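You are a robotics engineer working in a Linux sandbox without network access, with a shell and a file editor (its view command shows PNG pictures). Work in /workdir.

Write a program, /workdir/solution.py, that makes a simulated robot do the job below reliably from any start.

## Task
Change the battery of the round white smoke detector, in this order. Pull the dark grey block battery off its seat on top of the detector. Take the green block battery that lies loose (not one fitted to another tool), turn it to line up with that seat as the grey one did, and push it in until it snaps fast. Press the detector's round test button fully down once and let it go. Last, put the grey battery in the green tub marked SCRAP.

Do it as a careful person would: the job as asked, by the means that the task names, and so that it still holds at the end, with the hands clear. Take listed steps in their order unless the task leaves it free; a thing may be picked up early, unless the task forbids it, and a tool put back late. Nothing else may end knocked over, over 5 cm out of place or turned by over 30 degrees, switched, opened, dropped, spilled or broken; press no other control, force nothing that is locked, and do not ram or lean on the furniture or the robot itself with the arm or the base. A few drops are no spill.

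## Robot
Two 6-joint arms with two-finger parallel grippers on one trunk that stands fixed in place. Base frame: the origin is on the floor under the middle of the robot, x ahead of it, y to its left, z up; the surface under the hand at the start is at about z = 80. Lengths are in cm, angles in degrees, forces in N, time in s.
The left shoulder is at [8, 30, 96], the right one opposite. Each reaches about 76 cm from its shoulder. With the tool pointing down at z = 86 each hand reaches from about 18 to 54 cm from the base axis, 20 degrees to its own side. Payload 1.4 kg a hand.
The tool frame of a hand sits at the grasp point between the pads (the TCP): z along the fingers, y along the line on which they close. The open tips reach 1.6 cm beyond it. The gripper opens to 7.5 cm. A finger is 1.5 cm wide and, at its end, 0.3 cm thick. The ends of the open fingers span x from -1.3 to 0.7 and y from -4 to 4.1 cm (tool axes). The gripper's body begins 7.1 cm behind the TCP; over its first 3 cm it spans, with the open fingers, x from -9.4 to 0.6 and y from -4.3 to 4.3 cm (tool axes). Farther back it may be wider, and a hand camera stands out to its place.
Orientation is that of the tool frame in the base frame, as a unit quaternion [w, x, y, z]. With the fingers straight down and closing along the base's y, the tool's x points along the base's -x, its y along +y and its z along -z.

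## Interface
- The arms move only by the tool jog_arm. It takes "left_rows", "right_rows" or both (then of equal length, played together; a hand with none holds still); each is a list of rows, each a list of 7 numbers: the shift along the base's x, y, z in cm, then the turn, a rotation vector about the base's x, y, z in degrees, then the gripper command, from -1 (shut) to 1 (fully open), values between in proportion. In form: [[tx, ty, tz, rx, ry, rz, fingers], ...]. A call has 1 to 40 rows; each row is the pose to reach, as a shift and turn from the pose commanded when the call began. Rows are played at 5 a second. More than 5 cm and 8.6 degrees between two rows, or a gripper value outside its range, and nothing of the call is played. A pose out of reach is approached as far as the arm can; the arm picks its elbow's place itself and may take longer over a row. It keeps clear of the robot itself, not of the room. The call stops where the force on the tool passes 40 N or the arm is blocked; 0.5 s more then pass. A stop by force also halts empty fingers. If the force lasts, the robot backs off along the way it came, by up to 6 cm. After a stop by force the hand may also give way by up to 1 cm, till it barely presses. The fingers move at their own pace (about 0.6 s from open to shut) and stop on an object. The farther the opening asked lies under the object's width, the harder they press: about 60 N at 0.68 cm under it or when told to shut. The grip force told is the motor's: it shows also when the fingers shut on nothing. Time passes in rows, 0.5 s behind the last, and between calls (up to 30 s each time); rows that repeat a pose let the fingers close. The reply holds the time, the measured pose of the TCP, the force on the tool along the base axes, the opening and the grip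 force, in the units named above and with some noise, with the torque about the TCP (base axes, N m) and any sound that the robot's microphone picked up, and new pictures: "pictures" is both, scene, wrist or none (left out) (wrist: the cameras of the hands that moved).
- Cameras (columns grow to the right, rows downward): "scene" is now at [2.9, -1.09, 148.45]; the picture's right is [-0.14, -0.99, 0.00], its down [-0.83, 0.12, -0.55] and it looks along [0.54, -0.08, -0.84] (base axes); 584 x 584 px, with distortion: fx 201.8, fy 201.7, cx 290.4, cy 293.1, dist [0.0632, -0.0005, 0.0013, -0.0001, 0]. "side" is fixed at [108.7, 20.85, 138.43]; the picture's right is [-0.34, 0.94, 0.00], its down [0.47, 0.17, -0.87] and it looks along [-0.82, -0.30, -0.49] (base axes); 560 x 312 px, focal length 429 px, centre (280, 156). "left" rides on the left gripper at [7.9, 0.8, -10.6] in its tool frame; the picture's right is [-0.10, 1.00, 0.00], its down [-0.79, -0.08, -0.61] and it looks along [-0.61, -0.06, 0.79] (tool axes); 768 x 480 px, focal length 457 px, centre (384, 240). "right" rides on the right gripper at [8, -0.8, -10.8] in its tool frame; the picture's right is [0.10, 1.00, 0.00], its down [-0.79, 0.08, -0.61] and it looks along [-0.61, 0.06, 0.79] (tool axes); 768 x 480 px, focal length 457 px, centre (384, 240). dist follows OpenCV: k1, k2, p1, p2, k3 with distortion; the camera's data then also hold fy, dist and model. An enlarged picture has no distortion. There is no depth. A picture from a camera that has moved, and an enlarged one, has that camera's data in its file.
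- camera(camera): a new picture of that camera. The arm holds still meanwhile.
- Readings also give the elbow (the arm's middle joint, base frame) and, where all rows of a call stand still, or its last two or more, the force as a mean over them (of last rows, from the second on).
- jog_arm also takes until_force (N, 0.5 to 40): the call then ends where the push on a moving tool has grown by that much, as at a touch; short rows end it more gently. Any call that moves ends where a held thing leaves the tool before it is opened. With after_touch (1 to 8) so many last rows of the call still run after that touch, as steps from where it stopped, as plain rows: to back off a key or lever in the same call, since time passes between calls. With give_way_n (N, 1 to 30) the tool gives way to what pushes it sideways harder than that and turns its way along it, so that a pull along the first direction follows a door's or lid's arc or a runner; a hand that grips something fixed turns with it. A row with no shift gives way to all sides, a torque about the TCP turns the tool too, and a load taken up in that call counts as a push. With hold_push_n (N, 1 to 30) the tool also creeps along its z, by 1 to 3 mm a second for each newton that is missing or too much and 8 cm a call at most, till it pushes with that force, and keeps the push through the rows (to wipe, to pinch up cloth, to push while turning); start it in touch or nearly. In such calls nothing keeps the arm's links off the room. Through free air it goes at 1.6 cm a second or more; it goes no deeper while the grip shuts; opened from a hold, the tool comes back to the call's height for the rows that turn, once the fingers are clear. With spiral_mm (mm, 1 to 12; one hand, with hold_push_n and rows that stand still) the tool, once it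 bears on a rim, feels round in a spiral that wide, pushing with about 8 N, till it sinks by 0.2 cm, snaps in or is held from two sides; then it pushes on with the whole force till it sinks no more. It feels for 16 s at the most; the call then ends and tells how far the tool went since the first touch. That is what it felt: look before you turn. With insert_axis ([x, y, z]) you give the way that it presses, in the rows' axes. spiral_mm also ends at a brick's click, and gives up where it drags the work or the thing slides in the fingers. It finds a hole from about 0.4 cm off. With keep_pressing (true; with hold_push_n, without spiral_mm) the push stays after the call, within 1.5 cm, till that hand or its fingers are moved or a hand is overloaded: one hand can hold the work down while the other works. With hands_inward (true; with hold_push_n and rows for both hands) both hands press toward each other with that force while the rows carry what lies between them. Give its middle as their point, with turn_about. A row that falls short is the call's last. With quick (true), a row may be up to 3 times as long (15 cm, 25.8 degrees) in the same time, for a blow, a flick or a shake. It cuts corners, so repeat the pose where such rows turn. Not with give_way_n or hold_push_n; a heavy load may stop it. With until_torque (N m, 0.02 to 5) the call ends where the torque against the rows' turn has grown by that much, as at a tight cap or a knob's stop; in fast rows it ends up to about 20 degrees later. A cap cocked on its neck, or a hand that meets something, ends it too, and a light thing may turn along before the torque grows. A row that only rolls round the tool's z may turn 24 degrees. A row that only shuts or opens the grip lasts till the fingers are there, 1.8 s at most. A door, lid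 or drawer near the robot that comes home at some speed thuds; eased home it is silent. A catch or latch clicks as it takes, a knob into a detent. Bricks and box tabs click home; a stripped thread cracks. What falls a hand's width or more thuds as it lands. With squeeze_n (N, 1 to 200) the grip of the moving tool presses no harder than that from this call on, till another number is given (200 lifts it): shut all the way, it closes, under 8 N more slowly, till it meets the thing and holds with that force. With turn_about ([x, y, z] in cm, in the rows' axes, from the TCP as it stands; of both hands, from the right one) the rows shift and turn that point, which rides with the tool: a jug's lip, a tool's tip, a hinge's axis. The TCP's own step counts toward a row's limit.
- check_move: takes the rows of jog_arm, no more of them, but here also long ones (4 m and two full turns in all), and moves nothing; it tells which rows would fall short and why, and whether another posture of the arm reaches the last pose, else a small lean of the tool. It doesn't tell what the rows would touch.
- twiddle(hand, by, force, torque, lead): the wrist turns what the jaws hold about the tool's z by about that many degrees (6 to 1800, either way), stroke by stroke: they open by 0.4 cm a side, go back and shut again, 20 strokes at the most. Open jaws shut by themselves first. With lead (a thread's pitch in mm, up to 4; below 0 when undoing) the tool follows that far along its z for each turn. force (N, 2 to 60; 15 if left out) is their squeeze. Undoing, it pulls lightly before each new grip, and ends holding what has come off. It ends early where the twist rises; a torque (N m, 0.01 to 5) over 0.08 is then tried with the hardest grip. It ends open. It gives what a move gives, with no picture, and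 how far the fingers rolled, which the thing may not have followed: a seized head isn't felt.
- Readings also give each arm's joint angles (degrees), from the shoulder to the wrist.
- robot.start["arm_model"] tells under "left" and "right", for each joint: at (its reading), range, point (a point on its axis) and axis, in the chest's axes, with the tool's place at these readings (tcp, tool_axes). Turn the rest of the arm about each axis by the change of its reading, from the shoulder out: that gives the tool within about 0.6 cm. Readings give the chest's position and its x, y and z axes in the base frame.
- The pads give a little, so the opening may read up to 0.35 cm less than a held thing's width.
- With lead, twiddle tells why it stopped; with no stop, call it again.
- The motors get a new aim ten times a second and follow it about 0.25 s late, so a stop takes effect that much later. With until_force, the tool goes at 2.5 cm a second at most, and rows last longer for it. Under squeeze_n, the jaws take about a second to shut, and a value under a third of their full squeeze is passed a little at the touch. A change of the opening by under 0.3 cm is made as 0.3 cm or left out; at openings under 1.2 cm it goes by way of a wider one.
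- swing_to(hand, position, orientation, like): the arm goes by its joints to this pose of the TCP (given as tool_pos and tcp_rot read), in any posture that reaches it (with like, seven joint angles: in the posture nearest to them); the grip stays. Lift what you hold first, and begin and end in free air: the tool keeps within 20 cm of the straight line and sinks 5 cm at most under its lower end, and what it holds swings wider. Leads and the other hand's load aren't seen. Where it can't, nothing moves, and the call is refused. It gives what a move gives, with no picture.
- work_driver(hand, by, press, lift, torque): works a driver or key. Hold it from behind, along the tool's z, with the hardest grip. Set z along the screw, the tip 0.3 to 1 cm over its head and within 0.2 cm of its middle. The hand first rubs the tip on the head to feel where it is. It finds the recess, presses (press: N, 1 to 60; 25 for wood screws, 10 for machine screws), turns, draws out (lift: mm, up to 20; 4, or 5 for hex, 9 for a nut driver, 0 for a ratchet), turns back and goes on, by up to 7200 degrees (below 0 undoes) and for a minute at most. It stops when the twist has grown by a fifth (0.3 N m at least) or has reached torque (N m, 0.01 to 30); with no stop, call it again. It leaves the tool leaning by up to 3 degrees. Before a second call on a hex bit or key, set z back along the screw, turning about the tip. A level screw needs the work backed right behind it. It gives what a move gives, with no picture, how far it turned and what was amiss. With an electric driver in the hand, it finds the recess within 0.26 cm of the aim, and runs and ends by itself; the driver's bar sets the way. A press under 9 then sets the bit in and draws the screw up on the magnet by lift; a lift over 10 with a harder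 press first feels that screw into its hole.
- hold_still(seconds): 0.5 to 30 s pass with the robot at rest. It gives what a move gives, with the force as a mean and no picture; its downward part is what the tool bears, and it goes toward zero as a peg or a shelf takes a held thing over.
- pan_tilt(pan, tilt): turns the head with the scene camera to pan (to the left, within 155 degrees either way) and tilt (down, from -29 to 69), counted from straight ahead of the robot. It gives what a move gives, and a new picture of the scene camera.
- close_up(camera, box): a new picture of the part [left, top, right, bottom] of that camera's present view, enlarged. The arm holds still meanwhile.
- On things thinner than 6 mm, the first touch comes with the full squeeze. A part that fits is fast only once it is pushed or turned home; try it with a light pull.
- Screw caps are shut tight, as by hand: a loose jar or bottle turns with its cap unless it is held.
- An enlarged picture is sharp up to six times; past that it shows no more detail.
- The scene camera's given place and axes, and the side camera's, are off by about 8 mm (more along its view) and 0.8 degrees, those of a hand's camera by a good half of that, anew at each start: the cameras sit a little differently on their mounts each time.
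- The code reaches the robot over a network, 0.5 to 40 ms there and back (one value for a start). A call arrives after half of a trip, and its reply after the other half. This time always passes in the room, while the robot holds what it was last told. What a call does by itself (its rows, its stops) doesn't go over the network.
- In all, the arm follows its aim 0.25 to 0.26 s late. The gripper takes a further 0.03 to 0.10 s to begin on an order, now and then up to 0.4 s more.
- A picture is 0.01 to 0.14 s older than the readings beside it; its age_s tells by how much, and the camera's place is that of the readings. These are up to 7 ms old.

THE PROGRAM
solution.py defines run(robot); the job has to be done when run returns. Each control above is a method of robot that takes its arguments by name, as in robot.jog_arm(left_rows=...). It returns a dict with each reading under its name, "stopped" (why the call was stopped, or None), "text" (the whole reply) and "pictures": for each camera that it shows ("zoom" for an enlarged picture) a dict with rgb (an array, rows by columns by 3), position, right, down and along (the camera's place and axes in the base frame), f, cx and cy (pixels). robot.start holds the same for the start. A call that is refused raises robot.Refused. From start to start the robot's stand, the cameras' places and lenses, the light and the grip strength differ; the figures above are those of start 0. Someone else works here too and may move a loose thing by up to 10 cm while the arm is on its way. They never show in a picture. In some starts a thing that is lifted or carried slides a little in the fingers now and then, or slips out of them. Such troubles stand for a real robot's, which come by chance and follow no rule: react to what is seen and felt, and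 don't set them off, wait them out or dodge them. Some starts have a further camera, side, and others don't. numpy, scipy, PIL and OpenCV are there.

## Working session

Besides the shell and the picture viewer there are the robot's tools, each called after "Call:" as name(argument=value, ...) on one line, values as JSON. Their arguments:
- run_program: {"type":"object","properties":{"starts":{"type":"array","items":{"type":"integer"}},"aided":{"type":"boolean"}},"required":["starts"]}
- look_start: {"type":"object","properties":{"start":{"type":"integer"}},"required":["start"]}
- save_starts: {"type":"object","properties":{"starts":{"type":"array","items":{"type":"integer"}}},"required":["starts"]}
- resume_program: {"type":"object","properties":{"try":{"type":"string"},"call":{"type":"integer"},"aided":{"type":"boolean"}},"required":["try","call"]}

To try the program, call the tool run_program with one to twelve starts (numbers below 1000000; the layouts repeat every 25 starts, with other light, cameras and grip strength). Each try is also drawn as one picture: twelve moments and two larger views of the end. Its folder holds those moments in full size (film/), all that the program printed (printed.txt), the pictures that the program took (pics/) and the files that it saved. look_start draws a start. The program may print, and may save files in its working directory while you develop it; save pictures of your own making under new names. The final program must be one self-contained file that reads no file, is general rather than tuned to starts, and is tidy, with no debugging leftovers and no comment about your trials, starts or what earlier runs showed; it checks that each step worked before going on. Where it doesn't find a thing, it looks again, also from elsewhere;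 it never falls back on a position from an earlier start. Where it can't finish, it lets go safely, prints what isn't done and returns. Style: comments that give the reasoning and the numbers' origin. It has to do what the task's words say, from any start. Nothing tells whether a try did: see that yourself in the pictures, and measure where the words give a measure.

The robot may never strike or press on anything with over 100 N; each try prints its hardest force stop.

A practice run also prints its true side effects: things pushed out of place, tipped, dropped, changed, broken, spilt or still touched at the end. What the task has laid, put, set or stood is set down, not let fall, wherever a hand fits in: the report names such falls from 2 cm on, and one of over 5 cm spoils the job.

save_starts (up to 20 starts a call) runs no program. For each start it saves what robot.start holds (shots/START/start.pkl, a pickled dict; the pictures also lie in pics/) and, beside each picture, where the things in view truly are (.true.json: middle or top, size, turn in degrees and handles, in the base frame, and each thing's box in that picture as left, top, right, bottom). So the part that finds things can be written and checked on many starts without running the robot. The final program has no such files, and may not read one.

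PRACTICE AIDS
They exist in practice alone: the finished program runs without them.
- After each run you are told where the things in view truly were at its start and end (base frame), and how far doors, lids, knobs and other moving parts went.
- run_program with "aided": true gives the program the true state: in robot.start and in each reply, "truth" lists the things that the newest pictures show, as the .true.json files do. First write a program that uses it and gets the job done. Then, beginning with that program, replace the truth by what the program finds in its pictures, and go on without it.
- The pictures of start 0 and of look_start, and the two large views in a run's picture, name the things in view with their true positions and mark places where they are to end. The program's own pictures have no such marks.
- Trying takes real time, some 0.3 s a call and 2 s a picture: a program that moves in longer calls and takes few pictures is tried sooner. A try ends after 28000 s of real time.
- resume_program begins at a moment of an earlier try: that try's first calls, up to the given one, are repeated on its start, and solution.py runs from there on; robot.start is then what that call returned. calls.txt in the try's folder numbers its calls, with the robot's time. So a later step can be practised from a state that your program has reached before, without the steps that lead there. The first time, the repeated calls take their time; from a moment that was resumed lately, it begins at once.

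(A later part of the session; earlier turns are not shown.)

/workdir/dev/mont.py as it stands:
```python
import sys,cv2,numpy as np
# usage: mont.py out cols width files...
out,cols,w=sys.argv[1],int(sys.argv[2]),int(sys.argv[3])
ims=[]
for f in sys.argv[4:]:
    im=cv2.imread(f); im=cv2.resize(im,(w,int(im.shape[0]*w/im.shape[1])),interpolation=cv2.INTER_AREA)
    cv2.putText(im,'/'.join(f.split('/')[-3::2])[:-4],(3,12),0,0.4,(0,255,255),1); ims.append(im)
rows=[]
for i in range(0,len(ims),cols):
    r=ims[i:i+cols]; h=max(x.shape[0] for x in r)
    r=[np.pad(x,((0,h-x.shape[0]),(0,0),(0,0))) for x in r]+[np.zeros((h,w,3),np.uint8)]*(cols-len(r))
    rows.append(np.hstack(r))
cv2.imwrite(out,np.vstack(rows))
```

Call:
run_program(starts=[4,7,9,10], aided=true)

```text
start 4: the program ran to its end; ended at 93 s after 74 calls; force stops 0; side effects: none; picture: runs/023_start4/film.png
truly, at the start (base frame, cm): smoke detector middle [50.0, 10.0, 81.5], turned 0.0 degrees; smoke detector test button middle [50.0, 7.8, 83.4], slid to -0.0 (shut 0.0, open 0.4); grey block battery middle [50.0, 12.0, 83.9], turned 0.0 degrees; green offcut tub middle [52.0, -18.0, 83.5], turned -90.0 degrees; green block battery middle [50.0, 23.0, 80.8], turned 0.0 degrees; pipe offcut middle [49.2, -21.0, 81.1], turned -81.0 degrees; pipe offcut middle [52.2, -20.9, 81.1], turned -63.0 degrees; pipe offcut middle [49.2, -14.0, 81.1], turned -90.0 degrees; pipe offcut middle [52.2, -13.9, 81.1], turned -72.0 degrees; pipe offcut middle [55.2, -13.9, 81.1], turned -54.0 degrees; oak moulding middle [67.0, -39.0, 84.0], turned -90.0 degrees; fixing batten middle [68.0, 37.0, 82.2], turned -90.0 degrees; skirting sample middle [67.5, -16.0, 85.9], turned -90.0 degrees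; stud offcut middle [68.0, 12.0, 83.1], turned -90.0 degrees; claw hammer middle [80.8, 31.3, 81.6], turned -90.0 degrees; glue gun trigger middle [74.1, -55.4, 88.5], slid to -0.0 (shut 0.0, open 1.2)
truly, at the end (base frame, cm): smoke detector middle [50.3, 10.5, 81.5], turned -2.0 degrees; smoke detector test button middle [50.2, 8.3, 83.4], slid to -0.0 (shut 0.0, open 0.4); grey block battery middle [50.4, 12.5, 83.9], turned -2.0 degrees; green offcut tub middle [52.0, -18.0, 83.5], turned -90.0 degrees; green block battery middle [50.0, 23.0, 80.8], turned 0.0 degrees; pipe offcut middle [49.2, -21.0, 81.1], turned -81.0 degrees; pipe offcut middle [52.2, -20.9, 81.1], turned -63.0 degrees; oak moulding middle [67.0, -39.0, 84.0], turned -90.0 degrees; pipe offcut middle [49.2, -14.0, 81.1], turned -90.0 degrees; middle screw head middle [68.0, 37.0, 86.6], turned to -0.0 degrees (shut 0.0, open 360.0); pipe offcut middle [52.2, -13.9, 81.1], turned -72.0 degrees; middle screw middle [68.0, 37.0, 85.3], slid to -0.0 (shut 0.0, open 2.2); fixing batten middle [68.0, 37.0, 82.2], turned -90.0 degrees; pipe offcut middle [55.2, -13.9, 81.1], turned -54.0 degrees; sunk screw head middle [68.0, 27.0, 84.4], turned to -0.0 degrees (shut 0.0, open 360.0); glue gun trigger middle [74.1, -55.4, 88.5], slid to -0.0 (shut 0.0, open 1.2)
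truly, parts that move: smoke detector test button slides from 0 (shut) to 4 (open) mm: -0 at the start, -0 to -0 on the way, -0 at the end; glue gun trigger slides from 0 (shut) to 12 (open) mm: -0 at the start, -0 to -0 on the way, -0 at the end; glue gun switch turns from -8 (shut) to 8 (open) degrees: -8 at the start, -8 to -8 on the way, -8 at the end; middle screw head turns from 0 (shut) to 360 (open) degrees: -0 at the start, -0 to -0 on the way, -0 at the end; left screw head turns from 0 (shut) to 360 (open) degrees: -0 at the start, -0 to -0 on the way, -0 at the end; sunk screw head turns from 0 (shut) to 360 (open) degrees: -0 at the start, -0 to -0 on the way, -0 at the end; middle screw slides from 0 (shut) to 22 (open) mm: -0 at the start, -0 to -0 on the way, -0 at the end; proud nail slides from 0 (shut) to 16 (open) mm: 0 at the start, 0 to 0 on the way, 0 at the end
setback: the right arm stopped: stopped in row 11 (right hand): the arm was blocked; the commanded pose is now the measured one
setback: the right arm stopped: stopped in row 12 (right hand): the arm was blocked; the commanded pose is now the measured one
setback: the right arm stopped: stopped in row 12 (right hand): the arm was blocked; the commanded pose is now the measured one
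NOT DONE: pull off the grey battery
NOT DONE: snap in the green battery
NOT DONE: press the test button
NOT DONE: put the grey battery in the tub

start 7: the program ran to its end; ended at 152 s after 125 calls; force stops 0; side effects: none; picture: runs/023_start7/film.png
truly, at the start (base frame, cm): smoke detector middle [50.0, 5.0, 81.5], turned 0.0 degrees; smoke detector test button middle [50.0, 2.8, 83.4], slid to -0.0 (shut 0.0, open 0.4); grey block battery middle [50.0, 7.0, 83.9], turned 0.0 degrees; green offcut tub middle [52.0, -23.0, 83.5], turned -90.0 degrees; pipe offcut middle [49.2, -26.0, 81.1], turned -81.0 degrees; pipe offcut middle [52.2, -25.9, 81.1], turned -63.0 degrees; pipe offcut middle [49.2, -19.0, 81.1], turned -90.0 degrees; green block battery middle [50.0, 18.0, 80.8], turned 0.0 degrees; pipe offcut middle [52.2, -18.9, 81.1], turned -72.0 degrees; pipe offcut middle [55.2, -18.9, 81.1], turned -54.0 degrees; fixing batten middle [68.0, 32.0, 82.2], turned -90.0 degrees; skirting sample middle [67.5, -21.0, 85.9], turned -90.0 degrees; oak moulding middle [67.0, -44.0, 84.0], turned -90.0 degrees; stud offcut middle [68.0, 7.0, 83.1], turned -90.0 degrees; claw hammer middle [80.8, 26.3, 81.6], turned -90.0 degrees; dowel joint block middle [81.0, -25.0, 82.0], turned -90.0 degrees
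truly, at the end (base frame, cm): smoke detector middle [50.0, 5.0, 81.5], turned 0.0 degrees; smoke detector test button middle [50.0, 2.8, 83.4], slid to -0.0 (shut 0.0, open 0.4); grey block battery middle [54.6, -23.5, 81.2], turned -1.0 degrees; green offcut tub middle [52.0, -23.0, 83.5], turned -90.0 degrees; pipe offcut middle [49.2, -26.0, 81.1], turned -81.0 degrees; pipe offcut middle [52.1, -26.0, 81.1], turned -62.0 degrees; pipe offcut middle [49.2, -19.0, 81.1], turned -90.0 degrees; pipe offcut middle [52.2, -18.9, 81.1], turned -72.0 degrees; pipe offcut middle [55.2, -18.9, 81.1], turned -54.0 degrees; oak moulding middle [67.0, -44.0, 84.0], turned -90.0 degrees; green block battery middle [50.0, 7.0, 83.9], turned -1.0 degrees; fixing batten middle [68.0, 32.0, 82.2], turned -90.0 degrees; sunk screw head middle [68.0, 22.0, 84.4], turned to -0.0 degrees (shut 0.0, open 360.0); skirting sample middle [67.5, -21.0, 85.9], turned -90.0 degrees
truly, parts that move: smoke detector test button slides from 0 (shut) to 4 (open) mm: -0 at the start, -0 to 4 on the way, -0 at the end; left screw head turns from 0 (shut) to 360 (open) degrees: -0 at the start, -0 to -0 on the way, -0 at the end; middle screw head turns from 0 (shut) to 360 (open) degrees: -0 at the start, -0 to -0 on the way, -0 at the end; sunk screw head turns from 0 (shut) to 360 (open) degrees: -0 at the start, -0 to -0 on the way, -0 at the end; middle screw slides from 0 (shut) to 22 (open) mm: -0 at the start, -0 to -0 on the way, -0 at the end; proud nail slides from 0 (shut) to 16 (open) mm: 0 at the start, 0 to 0 on the way, 0 at the end; left screw slides from 0 (shut) to 22 (open) mm: -0 at the start, -0 to -0 on the way, -0 at the end
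done: pull off the grey battery
done: snap in the green battery
done: press the test button
done: put the grey battery in the tub

start 9: the program ran to its end; ended at 151 s after 126 calls; force stops 0; side effects: none; picture: runs/023_start9/film.png
truly, at the start (base frame, cm): smoke detector middle [50.0, 0.0, 81.5], turned 0.0 degrees; smoke detector test button middle [50.0, -2.2, 83.4], slid to -0.0 (shut 0.0, open 0.4); grey block battery middle [50.0, 2.0, 83.9], turned 0.0 degrees; green offcut tub middle [52.0, -28.0, 83.5], turned -90.0 degrees; pipe offcut middle [49.2, -31.0, 81.1], turned -81.0 degrees; pipe offcut middle [49.2, -24.0, 81.1], turned -90.0 degrees; pipe offcut middle [52.2, -30.9, 81.1], turned -63.0 degrees; pipe offcut middle [52.2, -23.9, 81.1], turned -72.0 degrees; pipe offcut middle [55.2, -23.9, 81.1], turned -54.0 degrees; green block battery middle [50.0, 13.0, 80.8], turned 0.0 degrees; fixing batten middle [68.0, 27.0, 82.2], turned -90.0 degrees; skirting sample middle [67.5, -26.0, 85.9], turned -90.0 degrees; oak moulding middle [67.0, -49.0, 84.0], turned -90.0 degrees; stud offcut middle [68.0, 2.0, 83.1], turned -90.0 degrees; fluted dowel middle [81.0, -30.0, 85.2], slid to 0.0 (shut 0.0, open 2.5); dowel joint block middle [81.0, -30.0, 82.0], turned -90.0 degrees
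truly, at the end (base frame, cm): smoke detector middle [49.8, 0.0, 81.5], turned 0.0 degrees; smoke detector test button middle [49.8, -2.2, 83.4], slid to -0.0 (shut 0.0, open 0.4); grey block battery middle [55.6, -28.8, 81.2], turned -2.0 degrees; green offcut tub middle [52.0, -28.0, 83.5], turned -90.0 degrees; pipe offcut middle [49.2, -31.0, 81.1], turned -81.0 degrees; pipe offcut middle [52.2, -30.9, 81.1], turned -63.0 degrees; pipe offcut middle [49.2, -24.0, 81.1], turned -90.0 degrees; pipe offcut middle [52.2, -23.9, 81.1], turned -72.0 degrees; pipe offcut middle [55.2, -23.9, 81.1], turned -54.0 degrees; oak moulding middle [67.0, -49.0, 84.0], turned -90.0 degrees; skirting sample middle [67.5, -26.0, 85.9], turned -90.0 degrees; fixing batten middle [68.0, 27.0, 82.2], turned -90.0 degrees
truly, parts that move: smoke detector test button slides from 0 (shut) to 4 (open) mm: -0 at the start, -0 to 4 on the way, -0 at the end; fluted dowel slides from 0 (shut) to 25 (open) mm: 0 at the start, 0 to 0 on the way, 0 at the end; left screw head turns from 0 (shut) to 360 (open) degrees: -0 at the start, -0 to -0 on the way, -0 at the end; middle screw head turns from 0 (shut) to 360 (open) degrees: -0 at the start, -0 to -0 on the way, -0 at the end; sunk screw head turns from 0 (shut) to 360 (open) degrees: -0 at the start, -0 to -0 on the way, -0 at the end; middle screw slides from 0 (shut) to 22 (open) mm: -0 at the start, -0 to -0 on the way, -0 at the end; proud nail slides from 0 (shut) to 16 (open) mm: 0 at the start, 0 to 0 on the way, 0 at the end; left screw slides from 0 (shut) to 22 (open) mm: -0 at the start, -0 to -0 on the way, -0 at the end
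done: pull off the grey battery
done: snap in the green battery
done: press the test button
done: put the grey battery in the tub

start 10: the program ran to its end; ended at 194 s after 163 calls; force stops 1, the hardest at 40 N; side effects: old cell was dropped, not set down; grey block battery was let fall 8 cm into its place; picture: runs/023_start10/film.png
truly, at the start (base frame, cm): smoke detector middle [45.0, 5.0, 81.5], turned 0.0 degrees; smoke detector test button middle [45.0, 2.8, 83.4], slid to -0.0 (shut 0.0, open 0.4); grey block battery middle [45.0, 7.0, 83.9], turned 0.0 degrees; green offcut tub middle [47.0, -23.0, 83.5], turned -90.0 degrees; green block battery middle [45.0, 18.0, 80.8], turned 0.0 degrees; pipe offcut middle [44.2, -26.0, 81.1], turned -81.0 degrees; pipe offcut middle [47.2, -25.9, 81.1], turned -63.0 degrees; pipe offcut middle [44.2, -19.0, 81.1], turned -90.0 degrees; pipe offcut middle [47.2, -18.9, 81.1], turned -72.0 degrees; pipe offcut middle [50.2, -18.9, 81.1], turned -54.0 degrees; fixing batten middle [63.0, 32.0, 82.2], turned -90.0 degrees; stud offcut middle [63.0, 7.0, 83.1], turned -90.0 degrees; skirting sample middle [62.5, -21.0, 85.9], turned -90.0 degrees; oak moulding middle [62.0, -44.0, 84.0], turned -90.0 degrees; claw hammer middle [75.8, 26.3, 81.6], turned -90.0 degrees; drill driver chuck middle [78.7, 41.0, 100.7], turned to -0.0 degrees (shut 0.0, open 360.0)
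truly, at the end (base frame, cm): smoke detector middle [45.0, 5.1, 81.5], turned 1.0 degrees; smoke detector test button middle [45.0, 2.9, 83.4], slid to -0.0 (shut 0.0, open 0.4); grey block battery middle [45.4, -15.4, 81.2], turned 3.0 degrees; green offcut tub middle [47.0, -23.0, 83.5], turned -90.0 degrees; pipe offcut middle [44.2, -26.0, 81.2], turned -81.0 degrees; pipe offcut middle [47.2, -25.9, 81.2], turned -63.0 degrees; pipe offcut middle [45.1, -20.3, 81.1], turned -91.0 degrees; pipe offcut middle [47.2, -19.4, 81.1], turned -72.0 degrees; pipe offcut middle [50.2, -18.9, 81.2], turned -54.0 degrees; middle screw head middle [63.0, 32.0, 86.6], turned to -0.0 degrees (shut 0.0, open 360.0); middle screw middle [63.0, 32.0, 85.3], slid to -0.0 (shut 0.0, open 2.2); oak moulding middle [62.0, -44.0, 84.0], turned -90.0 degrees; fixing batten middle [63.0, 32.0, 82.2], turned -90.0 degrees; green block battery middle [45.0, 7.1, 83.9], turned 0.0 degrees; sunk screw head middle [63.0, 22.0, 84.4], turned to -0.0 degrees (shut 0.0, open 360.0); skirting sample middle [62.5, -21.0, 85.9], turned -90.0 degrees
truly, parts that move: smoke detector test button slides from 0 (shut) to 4 (open) mm: -0 at the start, -0 to 4 on the way, -0 at the end; drill driver chuck turns from 0 (shut) to 360 (open) degrees: -0 at the start, -0 to -0 on the way, -0 at the end; glue gun trigger slides from 0 (shut) to 12 (open) mm: -0 at the start, -0 to -0 on the way, -0 at the end; glue gun switch turns from -8 (shut) to 8 (open) degrees: -8 at the start, -8 to -8 on the way, -8 at the end; left screw head turns from 0 (shut) to 360 (open) degrees: -0 at the start, -0 to -0 on the way, -0 at the end; middle screw head turns from 0 (shut) to 360 (open) degrees: -0 at the start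, -0 to -0 on the way, -0 at the end; sunk screw head turns from 0 (shut) to 360 (open) degrees: -0 at the start, -0 to -0 on the way, -0 at the end; middle screw slides from 0 (shut) to 22 (open) mm: -0 at the start, -0 to -0 on the way, -0 at the end
done: pull off the grey battery
setback: the green battery cannot be made out in the fingers
done: snap in the green battery
done: press the test button
setback: the grey battery slipped out of the right hand
setback: the left arm stopped: stopped in row 3 (left hand): the force on the tool passed its limit at 40 N (the readings are from after the stop); the commanded pose is now the measured one
NOT DONE: put the grey battery in the tub
```

```bash
cd /workdir; cut -c1-230 runs/023_start4/log.txt | head -60
```

```text
[0 t0]   mount left 1.00 [-0.1   0.09 -0.06] [ 0.2 -0.3 -0.6]
[0 t0]   mount right 0.98 [-0.24 -0.02  0.51] [0.2 0.  0.1]
[1 t1] let_go []
[1 t1] survey []
[7 t7]   above smoke detector 0.88/1.00 [48.9   9.93 80.  ] [ 0.  0. -0.] | true [50.0, 10.0, 81.5] y0.0 t0 o001
[8 t7]   above scrap tub 1.00/1.00 [ 50.74 -17.02  83.5 ] [0.  0.  0.1] | true [52.0, -18.0, 83.5] y-90.0 t0 o002
[9 t7]   above grey battery 0.99/1.00 [48.91 11.85 83.85] [ 0.   0.  -0.5] | true [50.0, 12.0, 83.9] y0.0 t0 o003
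[10 t7]   above green battery 1.00/1.00 [48.86 22.46 80.85] [ 0.  -0.   0.1] | true [50.0, 23.0, 80.8] y0.0 t0 o004
[10 t7]     oriented [48.86 22.46 80.85] [ 0.  -0.   0.1]
[10 t7] pull_off ['the grey battery']
[10 t7] pin_detector []
[13 t16]   mount right 0.98 [-0.24 -0.02  0.51] [0.2 0.  0.1]
[13 t16]   locate smoke detector 0.92/0.91 [50.16  7.79 78.57] [-2.4  4.3 -1.6] d [ 1.3 -2.1 -1.4 -2.4  4.3 -1.5] | true [50.0, 10.0, 81.5] y0.0 t0 o005
[13 t16]     align right [-1.94  1.56  0.84] [ 2.4 -4.3  1.5]
[16 t20]   locate smoke detector 0.81/0.88 [48.7  10.7  79.63] [0.7 2.  0.5] d [-0.2  0.8 -0.4  0.7  2.   0.6] | true [50.0, 10.0, 81.5] y0.0 t0 o006
[16 t20]     align right [-2.19  1.64  1.11] [ 1.7 -6.3  1.6]
[21 t25]    settle r [0.15] [44.98  9.17 84.96] err [-0.09  0.07 -0.05 -0.27  0.09  0.2 ] F [6.7, 2.3, -1.1] w 0.0
[25 t29]    touch_down r [] [45.52  9.46 84.45] err [ 0.45  0.36  0.14  1.51 -1.32  0.28] F [-1.5, -1.1, 1.6] w 0.0
[26 t32] STOPPED stopped in row 11 (right hand): the arm was blocked; the commanded pose is now the measured one
[26 t32] >> setback: the right arm stopped: stopped in row 11 (right hand): the arm was blocked; the commanded pose is now the measured one
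[26 t32] let_go []
[26 t32] survey []
[30 t38]   above smoke detector 0.85/1.00 [48.91  9.96 80.  ] [ 0.   0.  -0.2] | true [50.0, 10.0, 81.5] y0.0 t0 o007
[31 t38]   above scrap tub 1.00/1.00 [ 50.74 -17.02  83.5 ] [0.  0.  0.1] | true [52.0, -18.0, 83.5] y-90.0 t0 o008
[32 t38]   above grey battery 0.98/1.00 [48.92 11.88 83.85] [ 0.   0.  -0.6] | true [50.0, 12.0, 83.9] y0.0 t0 o009
[33 t38]   above green battery 1.00/1.00 [48.87 22.46 80.85] [ 0.  -0.   0.2] | true [50.0, 23.0, 80.8] y0.0 t0 o010
[33 t38]     oriented [48.87 22.46 80.85] [ 0.  -0.   0.2]
[33 t38] pull_off ['the grey battery']
[33 t38] pin_detector []
[36 t44]   mount right 0.98 [-0.24 -0.02  0.51] [0.2 0.  0.1]
[36 t44]   locate smoke detector 0.89/0.91 [48.84 10.22 80.73] [-0.5 -1.7 -0.2] d [-0.1  0.3  0.7 -0.5 -1.7 -0.1] | true [50.0, 10.0, 81.5] y0.0 t0 o011
[36 t44]     align right [-1.89  1.31  0.49] [ 2.2 -4.6  1.6]
[39 t48]   locate smoke detector 0.85/0.78 [48.75 10.49 79.32] [0.6 1.6 0.5] d [-0.2  0.5 -0.7  0.6  1.6  0.7] | true [50.0, 10.0, 81.5] y0.0 t0 o012
[39 t48]     align right [-2.08  1.37  1.09] [ 1.6 -6.2  1.7]
[45 t54]    settle r [0.15] [45.1   8.58 84.61] err [-0.02 -0.32 -0.4  -1.16  0.22 -0.62] F [0.7, 0.6, -1.6] w 0.0
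[48 t57]    touch_down r [] [45.24  8.89 84.48] err [ 0.12 -0.01  0.17 -0.   -0.66 -0.3 ] F [0.6, -0.3, 3.9] w 0.0
[49 t60] STOPPED stopped in row 12 (right hand): the arm was blocked; the commanded pose is now the measured one
[49 t60] >> setback: the right arm stopped: stopped in row 12 (right hand): the arm was blocked; the commanded pose is now the measured one
[49 t60] let_go []
[49 t60] survey []
[53 t66]   above smoke detector 0.86/1.00 [49.01 10.15 80.  ] [ 0.  0. -1.] | true [50.1, 10.2, 81.5] y-1.0 t0 o013
[54 t66]   above scrap tub 1.00/1.00 [ 50.74 -17.02  83.5 ] [0.  0.  0.1] | true [52.0, -18.0, 83.5] y-90.0 t0 o014
[55 t66]   above grey battery 1.00/1.00 [49.06 12.07 83.85] [ 0.  -0.  -1.1] | true [50.2, 12.2, 83.9] y-1.0 t0 o015
[56 t66]   above green battery 1.00/1.00 [48.87 22.46 80.85] [ 0.  -0.   0.2] | true [50.0, 23.0, 80.8] y0.0 t0 o016
[56 t66]     oriented [48.87 22.46 80.85] [ 0.  -0.   0.2]
[56 t66] pull_off ['the grey battery']
[56 t66] pin_detector []
[59 t71]   mount right 0.98 [-0.24 -0.02  0.51] [0.2 0.  0.1]
[59 t71]   locate smoke detector 0.89/0.90 [49.12  9.92 80.45] [-0.9 -1.3 -1.1] d [ 0.1 -0.2  0.5 -0.9 -1.3 -0.1] | true [50.1, 10.2, 81.5] y-1.0 t0 o017
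[59 t71]     align right [-1.96  1.45  0.68] [ 2.5 -4.8  1.7]
[62 t76]   locate smoke detector 0.84/0.83 [48.82 10.82 79.55] [ 0.9  1.3 -0.2] d [-0.2  0.7 -0.4  0.9  1.3  0.8] | true [50.1, 10.2, 81.5] y-1.0 t0 o018
[62 t76]     align right [-2.12  1.55  1.08] [ 1.6 -6.1  1.8]
[68 t82]    settle r [0.15] [45.05  8.88 84.54] err [-0.12 -0.4  -0.47 -1.24  0.35 -0.59] F [-0.1, 0.8, -0.1] w 0.0
[71 t84]    touch_down r [] [45.24  9.25 84.46] err [ 0.07 -0.03  0.15 -0.5  -0.44 -0.17] F [-2.2, -1.9, 2.1] w 0.0
[72 t88] STOPPED stopped in row 12 (right hand): the arm was blocked; the commanded pose is now the measured one
[72 t88] >> setback: the right arm stopped: stopped in row 12 (right hand): the arm was blocked; the commanded pose is now the measured one
[72 t88] let_go []
[74 t94] >> NOT DONE: pull off the grey battery
[74 t94] >> NOT DONE: snap in the green battery
[74 t94] >> NOT DONE: press the test button
```

```bash
cd /workdir; cut -c1-230 runs/023_start10/log.txt
```

```text
[0 t0]   mount left 0.96 [-0.58  0.23  0.37] [-0.5 -0.7 -0.8]
[0 t0]   mount right 0.98 [ 0.25 -0.29  0.16] [0.6 0.7 0.8]
[1 t2] let_go []
[1 t2] survey []
[7 t8]   above smoke detector 0.88/1.00 [45.44  5.59 80.  ] [0.  0.  0.3] | true [45.0, 5.0, 81.5] y0.0 t0 o001
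[8 t8]   above scrap tub 1.00/1.00 [ 47.53 -22.87  83.5 ] [0.  0.  0.3] | true [47.0, -23.0, 83.5] y-90.0 t0 o002
[9 t8]   above grey battery 1.00/1.00 [45.51  7.62 83.85] [0.  0.  0.1] | true [45.0, 7.0, 83.9] y0.0 t0 o003
[10 t8]   above green battery 0.98/1.00 [45.39 18.85 80.85] [0.  0.  0.6] | true [45.0, 18.0, 80.8] y0.0 t0 o004
[10 t8]     oriented [45.39 18.85 80.85] [0.  0.  0.6]
[10 t8] pull_off ['the grey battery']
[10 t8] pin_detector []
[13 t17]   mount right 0.98 [ 0.25 -0.29  0.16] [0.6 0.7 0.8]
[13 t17]   locate smoke detector 0.88/0.82 [44.49  7.39 81.41] [ 6.1 -1.1  0.8] d [-1.   1.8  1.4  6.1 -1.1  0.5] | true [45.0, 5.0, 81.5] y0.0 t0 o005
[13 t17]     align right [ 1.04 -0.97 -0.75] [-6.1  1.1 -0.5]
[16 t21]   locate smoke detector 0.88/0.66 [45.56  4.57 81.14] [-0.6 -1.6  0.6] d [ 0.1 -1.   1.1 -0.6 -1.6  0.3] | true [45.0, 5.0, 81.5] y0.0 t0 o006
[16 t21]     align right [ 1.19 -1.03 -1.8 ] [-5.5  2.7 -0.4]
[18 t24]    settle r [0.15] [41.97  3.09 85.17] err [ 0.04  0.11  0.16  0.26 -0.11  0.13] F [4.0, 2.2, -1.9] w 0.0
[21 t27]    touch_down r [] [42.24  3.15 84.36] err [ 0.31  0.17  0.05  0.87 -1.52  0.18] F [-0.8, -0.3, 3.6] w 0.0
[22 t29]    push r [16.0] [41.86  3.05 83.75] err [-0.38 -0.1  -0.61 -1.01  1.01  0.07] F [1.3, 0.7, 14.8] w 0.0
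[25 t33]   mount left 0.96 [-0.58  0.23  0.37] [-0.5 -0.7 -0.8]
[25 t33]   locate smoke detector 0.79/0.90 [44.85  4.65 79.56] [-2.7  1.7  0.3] d [-0.7  0.1 -0.4 -2.7  1.6 -0.3] | true [45.0, 5.0, 81.5] y0.0 t0 o007
[25 t33]     align left [ 0.42 -0.58  0.4 ] [ 2.7 -1.6  0.3]
[25 t33] close_on ['left', 'the grey battery', (1, 1, 25)]
[27 t36]    settle l [0.2, 1.5] [45.17  6.52 87.02] err [-0.04 -0.08 -0.26  0.07  0.29 -0.23] F [-1.5, 0.2, -2.8] w 4.0
[28 t36]   locate grey battery 0.95/1.00 [45.55  6.44 84.17] [-0.3  0.5  0.3] d [-0.1 -0.2  0.3 -0.3  0.5 -0.1] | true [45.0, 7.0, 83.9] y0.0 t0 o008
[30 t38]    settle l [0.12] [45.14  6.51 85.41] err [-0.    0.07  0.01 -0.09  0.03  0.08] F [0.3, -0.5, 1.2] w 4.0
[31 t40]    fingers l [0.0] [45.13  6.46 85.4 ] err  F [-0.9, 1.7, 2.1] w 2.52
[32 t42]    push l [-4] [45.17  6.4  85.49] err [ 0.04 -0.06  0.09 -0.13 -0.11  0.09] F [0.6, -0.6, -3.5] w 2.52
[33 t43]    push l [-6] [45.2   6.38 85.59] err [ 0.07 -0.08  0.19 -0.14 -0.25  0.1 ] F [6.9, -4.2, -3.7] w 2.52
[34 t44] heard: pop
[34 t44]    push l [-8] [46.61  5.58 87.45] err [ 1.48 -0.88  2.05 -2.56 -4.03  0.04] F [1.3, -0.6, -2.1] w 2.52
[36 t48]    push r [0] [42.2   3.11 84.53] err [-0.04 -0.04  0.17  0.07 -0.3   0.12] F [-0.3, 0.1, 0.3] w 0.0
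[39 t54] move_aside ['the grey battery']
[39 t54] carry ['left', '[43.44 -5.43 80.85] [ 0.  -0.   0.4]']
[45 t62]    settle l [0.15] [42.96 -5.42 84.16] err [-0.07  0.01 -0.13  0.29  0.23 -0.07] F [-3.5, 4.7, -1.2] w 2.52
[51 t67]    touch_down l [] [43.1  -5.39 82.41] err [ 0.07  0.04  0.32 -0.07  0.11 -0.04] F [0.6, -1.9, 4.7] w 2.52
[51 t67] release ['left']
[53 t70]    fingers l [3.92] [43.1  -5.43 82.46] err  F [0.3, -0.9, 1.2] w 3.92
[54 t71] >> done: pull off the grey battery
[54 t71] fit_new []
[54 t71] take_new []
[54 t71] pick ['left', 'the green battery', (1, 1, 25)]
[58 t76]   mount left 0.96 [-0.58  0.23  0.37] [-0.5 -0.7 -0.8]
[58 t76]   locate green battery 1.00/1.00 [45.76 17.34 80.85] [ 0.  -2.   0.7] d [ 0.4 -1.5 -0.   0.1 -2.   0. ] | true [45.0, 18.0, 80.8] y0.0 t0 o009
[58 t76] close_on ['left', 'the green battery', (1, 1, 25)]
[60 t78]    settle l [0.2, 1.5] [45.39 17.33 84.28] err [ 0.04 -0.    0.   -0.14  0.03 -0.01] F [-1.7, -0.6, 1.0] w 4.0
[61 t78]   locate green battery 1.00/1.00 [45.66 17.46 80.94] [-0.1 -1.3  0.5] d [-0.1  0.1  0.1 -0.1 -1.3 -0.2] | true [45.0, 18.0, 80.8] y0.0 t0 o010
[63 t81]    settle l [0.12] [45.17 17.49 82.06] err [-0.08  0.03 -0.11  0.18  0.15 -0.2 ] F [1.2, 0.2, 2.0] w 4.0
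[64 t82]    fingers l [0.0] [45.16 17.45 82.06] err  F [1.2, -0.6, 0.9] w 2.52
[64 t82] carry ['left', '[45.54  6.57 83.95] [0.  0.  0.6]']
[66 t85] push_home ['left']
[67 t85]   locate green battery 0.39/0.85 [0.82 0.05 2.35] [  -0.1 -147.9    0.1] d [ 0.8  0.1  1.1 -0.1  7.2 -0.1] | true [44.7, 7.2, 85.2] y0.0 t1 o011
[67 t85] >> setback: the green battery cannot be made out in the fingers
[67 t85] let_go []
[67 t85] carry ['left', '[45.66 17.46 80.94] [ 0.  -0.   0.5]']
[69 t89]    settle l [0.15] [45.03 17.49 84.11] err [-0.14  0.03 -0.15  0.05  0.13 -0.11] F [-0.5, -0.1, 1.6] w 2.52
[76 t94]    touch_down l [] [45.19 17.48 82.21] err [ 0.02  0.02  0.15  0.04  0.11 -0.11] F [0.4, -0.6, 7.2] w 2.52
[76 t94] release ['left']
[78 t97]    fingers l [3.92] [45.2  17.41 82.22] err  F [1.4, 0.1, 1.2] w 3.92
[79 t99] survey []
[83 t102]   above smoke detector 0.94/1.00 [45.45  5.64 80.  ] [0.  0.  0.8] | true [45.0, 5.0, 81.5] y1.0 t0 o012
[84 t102]   above scrap tub 1.00/1.00 [ 47.53 -22.88  83.5 ] [0.  0.  0.3] | true [47.0, -23.0, 83.5] y-90.0 t0 o013
[85 t102]   above grey battery 1.00/1.00 [43.36 -4.47 80.85] [-0.   0.   0.1] | true [42.9, -4.9, 80.8] y0.0 t0 o014
[86 t102]   above green battery 1.00/1.00 [45.42 18.84 80.85] [ 0.   0.  -0.3] | true [45.0, 18.0, 80.8] y-1.0 t0 o015
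[86 t102]     oriented [45.42 18.84 80.85] [ 0.   0.  -0.3]
[86 t102] fit_new []
[86 t102] take_new []
[86 t102] pick ['left', 'the green battery', (1, 1, 25)]
[89 t108]   mount left 0.96 [-0.58  0.23  0.37] [-0.5 -0.7 -0.8]
[89 t108]   locate smoke detector 0.95/0.97 [45.54  4.58 80.17] [-0.   0.   1.2] d [ 0.1 -1.1  0.2 -0.   0.   0.4] | true [45.0, 5.0, 81.5] y1.0 t0 o016
[89 t108]     align left [0.34 0.5  0.22] [ 2.8 -1.7 -0.1]
[93 t112]   mount left 0.96 [-0.58  0.23  0.37] [-0.5 -0.7 -0.8]
[93 t112]   locate green battery 1.00/1.00 [45.64 18.37 80.71] [-0.  -1.5 -0.9] d [ 0.2 -0.5 -0.1 -0.  -1.5 -0.6] | true [45.0, 18.0, 80.8] y-1.0 t0 o017
[93 t112] close_on ['left', 'the green battery', (1, 1, 25)]
[94 t113]    settle l [0.2, 1.5] [45.15 18.3  83.97] err [-0.07 -0.07 -0.17  0.17  0.37  0.  ] F [1.3, -0.5, 1.6] w 4.0
[95 t113]   locate green battery 1.00/1.00 [45.61 18.38 80.76] [-0.  -1.3 -0.9] d [-0.   0.   0.1 -0.  -1.3 -0. ] | true [45.0, 18.0, 80.8] y-1.0 t0 o018
[97 t116]    settle l [0.12] [45.28 18.41 81.94] err [ 0.08  0.02 -0.05 -0.26 -0.34 -0.19] F [4.4, -3.0, 0.4] w 4.0
[98 t117]    fingers l [0.0] [45.21 18.49 81.93] err  F [3.3, -1.8, 1.4] w 2.52
[98 t117] carry ['left', '[45.42  7.64 83.95] [0.  0.  0.8]']
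[100 t120] push_home ['left']
[101 t120]   locate green battery 1.00/0.44 [ 0.2  -0.    1.15] [  -0.1 -156.2   -0.2] d [-0.  -0.  -0.1  0.1 -1.6 -0.1] | true [44.9, 7.3, 85.5] y0.0 t0 o019
[102 t120]   locate smoke detector 0.88/0.66 [45.38  5.52 80.07] [-0.1 -0.1  0.6] d [-0.1 -0.1  0.1 -0.1 -0.1 -0.2] | true [45.0, 5.0, 81.5] y1.0 t0 o020
[102 t120]     align left [0.36 0.49 0.15] [ 2.9 -1.6 -0.1]
[102 t120]   MISS [ 0.02  0.22  1.42 -0.04 -1.03  0.06] true [-0.07  0.3   1.55] yaw -1.0 tilt 0
[104 t123]    settle l [0.1, 0.5] [45.07  7.56 85.88] err [-0.02  0.05 -0.   -0.13  0.14 -0.05] F [-2.4, 1.3, 0.5] w 2.52
[105 t123]   locate green battery 1.00/0.43 [ 0.2  -0.    1.12] [  -0.1 -156.2   -0.3] d [-0.  -0.  -0.   0.   0.1  0. ] | true [44.8, 7.0, 84.8] y0.0 t1 o021
[106 t123]   locate smoke detector 0.90/0.73 [45.46  5.63 80.01] [-0.1  0.1  0.8] d [ 0.1  0.1  0.  -0.1  0.1  0.2] | true [45.0, 5.0, 81.5] y1.0 t0 o022
[106 t123]     align left [0.35 0.49 0.15] [ 2.9 -1.6 -0.1]
[106 t123]   MISS [-0.1  -0.07  0.82 -0.11  0.14 -0.23] true [-0.17  0.    0.85] yaw -1.0 tilt 1
[111 t129]    settle l [0.08, 0.5] [45.2   7.64 85.6 ] err [ 0.04  0.01 -0.01  0.07 -0.09  0.04] F [1.0, -0.3, 0.1] w 2.52
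[113 t130]   locate green battery 1.00/0.44 [0.21 0.03 1.14] [   0.1 -156.1   -0.3] d [0.  0.  0.  0.  0.1 0.1] | true [44.9, 7.0, 84.2] y0.0 t1 o023
[114 t130]   locate smoke detector 0.90/0.76 [45.42  5.58 79.99] [ 0.  -0.   0.7] d [-0. -0. -0.  0. -0. -0.] | true [45.0, 5.0, 81.5] y1.0 t0 o024
[114 t130]     align left [0.35 0.49 0.16] [ 2.9 -1.6 -0.1]
[114 t130]   MISS [ 0.11 -0.01  0.16 -0.17 -0.12 -0.03] true [-0.07  0.    0.25] yaw -1.0 tilt 1
[115 t134] heard: snap
[115 t134]    push l [20.0] [44.9   7.74 84.64] err [-0.33  0.2  -0.6   0.71  0.7  -0.11] F [0.3, -0.5, 17.6] w 2.52
[116 t136]    push l [1] [45.19  7.59 85.03] err [-0.04  0.05 -0.21  0.34  0.    0.07] F [-1.5, 0.4, 0.1] w 2.52
[116 t136] release ['left']
[118 t139]    fingers l [3.92] [45.17  7.5  85.  ] err  F [1.5, -0.9, 0.6] w 3.92
[120 t140]   locate smoke detector 0.94/0.63 [45.43  5.56 80.08] [-0. -0.  1.] d [ 0.  -0.   0.1 -0.  -0.   0.3] | true [45.0, 5.0, 81.5] y1.0 t0 o025
[120 t140]     align left [0.35 0.49 0.08] [ 2.9 -1.6 -0.1]
[121 t140]   locate green battery 1.00/1.00 [45.58  7.56 83.79] [ 0.2 -1.1  0.6] d [ 0.2 -0.  -0.2  0.2 -1.1 -0.4] | true [45.0, 7.0, 83.9] y0.0 t0 o026
[121 t140] >> done: snap in the green battery
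[121 t140] press_button []
[124 t143]   mount left 0.96 [-0.58  0.23  0.37] [-0.5 -0.7 -0.8]
[124 t143]   locate smoke detector 0.92/0.67 [45.32  5.57 79.92] [0.2 0.2 0.7] d [-0.1  0.  -0.1  0.2  0.2 -0.3] | true [45.0, 5.0, 81.5] y1.0 t0 o027
[124 t143]     align left [0.31 0.53 0.16] [ 2.7 -1.8 -0. ]
[126 t146]    settle l [0.2] [45.24  3.24 87.44] err [ 0.08 -0.14  0.19 -0.36 -0.15 -0.03] F [-0.8, -0.3, 1.6] w 0.0
[128 t149] heard: click
[128 t149]    push l [10.0] [45.1   3.41 85.2 ] err [-0.16  0.   -0.4   0.58  0.83 -0.02] F [-0.5, 1.0, 7.8] w 0.0
[129 t151]    push l [0] [45.22  3.38 85.57] err [-0.04 -0.03 -0.03  0.25  0.25 -0.07] F [2.3, -3.3, 1.4] w 0.0
[130 t153] >> done: press the test button
[130 t153] scrap_old []
[130 t153] pick ['right', 'the grey battery', (1, 1, 22)]
[135 t161]   mount right 0.98 [ 0.25 -0.29  0.16] [0.6 0.7 0.8]
[135 t161]   locate smoke detector 0.92/0.91 [45.27  5.67 79.1 ] [0.9 1.6 1.2] d [-0.1  0.1 -0.9  0.9  1.6  0.5] | true [45.0, 5.1, 81.5] y1.0 t0 o028
[135 t161]     align right [ 0.95 -0.93 -0.97] [-6.4  1.1 -1. ]
[138 t164]   mount right 0.98 [ 0.25 -0.29  0.16] [0.6 0.7 0.8]
[138 t164]   locate grey battery 1.00/1.00 [43.57 -4.51 80.68] [-0.4 -1.7 -0.3] d [ 0.2 -0.  -0.2 -0.4 -1.7 -0.4] | true [42.9, -4.9, 80.8] y0.0 t0 o029
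[138 t164] close_on ['right', 'the grey battery', (1, 1, 22)]
[139 t165]    settle r [0.2, 1.5] [43.13 -4.38 83.93] err [-0.07  0.13 -0.18  0.28  0.2   0.03] F [-6.2, -2.5, 1.3] w 4.0
[140 t165]   locate grey battery 1.00/1.00 [43.56 -4.8  80.49] [-0.2 -0.7 -0.6] d [-0.  -0.3 -0.2 -0.2 -0.7 -0.3] | true [42.9, -4.9, 80.8] y0.0 t0 o030
[141 t167]    settle r [0.12] [43.31 -4.81 81.93] err [ 0.12 -0.01  0.21 -0.04  0.08  0.15] F [-0.7, 0.3, 2.4] w 4.0
[142 t168]    fingers r [0.0] [43.34 -4.79 81.88] err  F [-0.8, 0.4, 2.4] w 2.52
[142 t168] carry ['right', '[ 48.53 -22.87  81.15] [ 0.  -0.1  0.3]']
[144 t173] STOPPED stopped in row 6 (right hand): the held thing left the tool; the commanded pose is now the measured one
[144 t173] >> setback: the grey battery slipped out of the right hand
[144 t173] let_go []
[144 t173] survey []
[147 t175]   above smoke detector 0.87/1.00 [45.42  5.65 80.  ] [0. 0. 1.] | true [45.0, 5.1, 81.5] y1.0 t0 o031
[148 t175]   above scrap tub 1.00/1.00 [ 47.54 -22.87  83.5 ] [0.  0.  0.3] | true [47.0, -23.0, 83.5] y-90.0 t0 o032
[149 t175]   above grey battery 0.30/1.00 [46.17 -2.15 81.3 ] [ 73.2 -62.8 -62.8] | true [45.4, -15.4, 81.2] y3.0 t180 o033
[150 t175]   above grey battery 0.70/1.00 [66.33 17.5  80.85] [0.  0.  0.1] | true [45.4, -15.4, 81.2] y3.0 t180 o034
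[151 t175]   above grey battery 0.70/1.00 [66.35 17.49 80.85] [0.  0.  0.4] | true [45.4, -15.4, 81.2] y3.0 t180 o035
[152 t175]   above grey battery 0.64/1.00 [ 43.94 -20.96  81.3 ] [ 69.3 -69.2 -69.2] | true [45.4, -15.4, 81.2] y3.0 t180 o036
[153 t175]   above grey battery 0.47/1.00 [ 41.13 -31.95  82.3 ] [-32.1  85.8  32.1] | true [45.4, -15.4, 81.2] y3.0 t180 o037
[154 t175]   above grey battery 0.55/1.00 [ 40.95 -14.25  82.3 ] [ 0.5 90.  -0.5] | true [45.4, -15.4, 81.2] y3.0 t180 o038
[155 t175]   above green battery 1.00/1.00 [45.46  7.68 83.85] [ 0.  -0.   0.6] | true [45.0, 7.1, 83.9] y0.0 t0 o039
[155 t175]     oriented [45.46  7.68 83.85] [ 0.  -0.   0.6]
[155 t175] scrap_old []
[155 t175] move_aside ['the grey battery']
[155 t175] pick ['left', 'the grey battery', (1, 1, 40)]
[158 t184]   mount left 0.96 [-0.58  0.23  0.37] [-0.5 -0.7 -0.8]
[158 t184]   locate smoke detector 0.92/0.94 [45.42  5.65 79.97] [-0.2 -0.   0.9] d [-0.   0.  -0.  -0.2 -0.  -0. ] | true [45.0, 5.1, 81.5] y1.0 t0 o040
[158 t184]     align left [0.33 0.5  0.2 ] [ 2.8 -1.8 -0. ]
[161 t189] STOPPED stopped in row 3 (left hand): the force on the tool passed its limit at 40 N (the readings are from after the stop); the commanded pose is now the measured one
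[161 t189] >> setback: the left arm stopped: stopped in row 3 (left hand): the force on the tool passed its limit at 40 N (the readings are from after the stop); the commanded pose is now the measured one
[161 t189] let_go []
[163 t194] >> NOT DONE: put the grey battery in the tub
[163 t194] END real 443 {'pan_tilt': 3, 'npan_tilt': 1, 'jog_arm': 340, 'njog_arm': 119, 'close_up': 49, 'nclose_up': 27, 'camera': 25, 'ncamera': 16}
```

```bash
cd /workdir; R=runs/023_start10; python3 dev/mont.py view/a.jpg 3 640 $R/o011.jpg $R/o019.jpg $R/o032.jpg $R/o034.jpg $R/o036.jpg $R/o033.jpg; grep -n "" $R/calls.txt | sed -n '150,165p' | cut -c1-200
```

```text
150:150 178.5 s close_up
151:151 178.8 s close_up
152:152 179.1 s close_up
153:153 179.3 s close_up
154:154 179.6 s close_up
155:155 179.8 s close_up
156:156 183.6 s jog_arm
157:157 184.5 s jog_arm
158:158 184.6 s camera
159:159 186.2 s jog_arm
160:160 188.4 s jog_arm
161:161 189.4 s jog_arm
162:162 190.6 s jog_arm
163:163 194.3 s jog_arm
```

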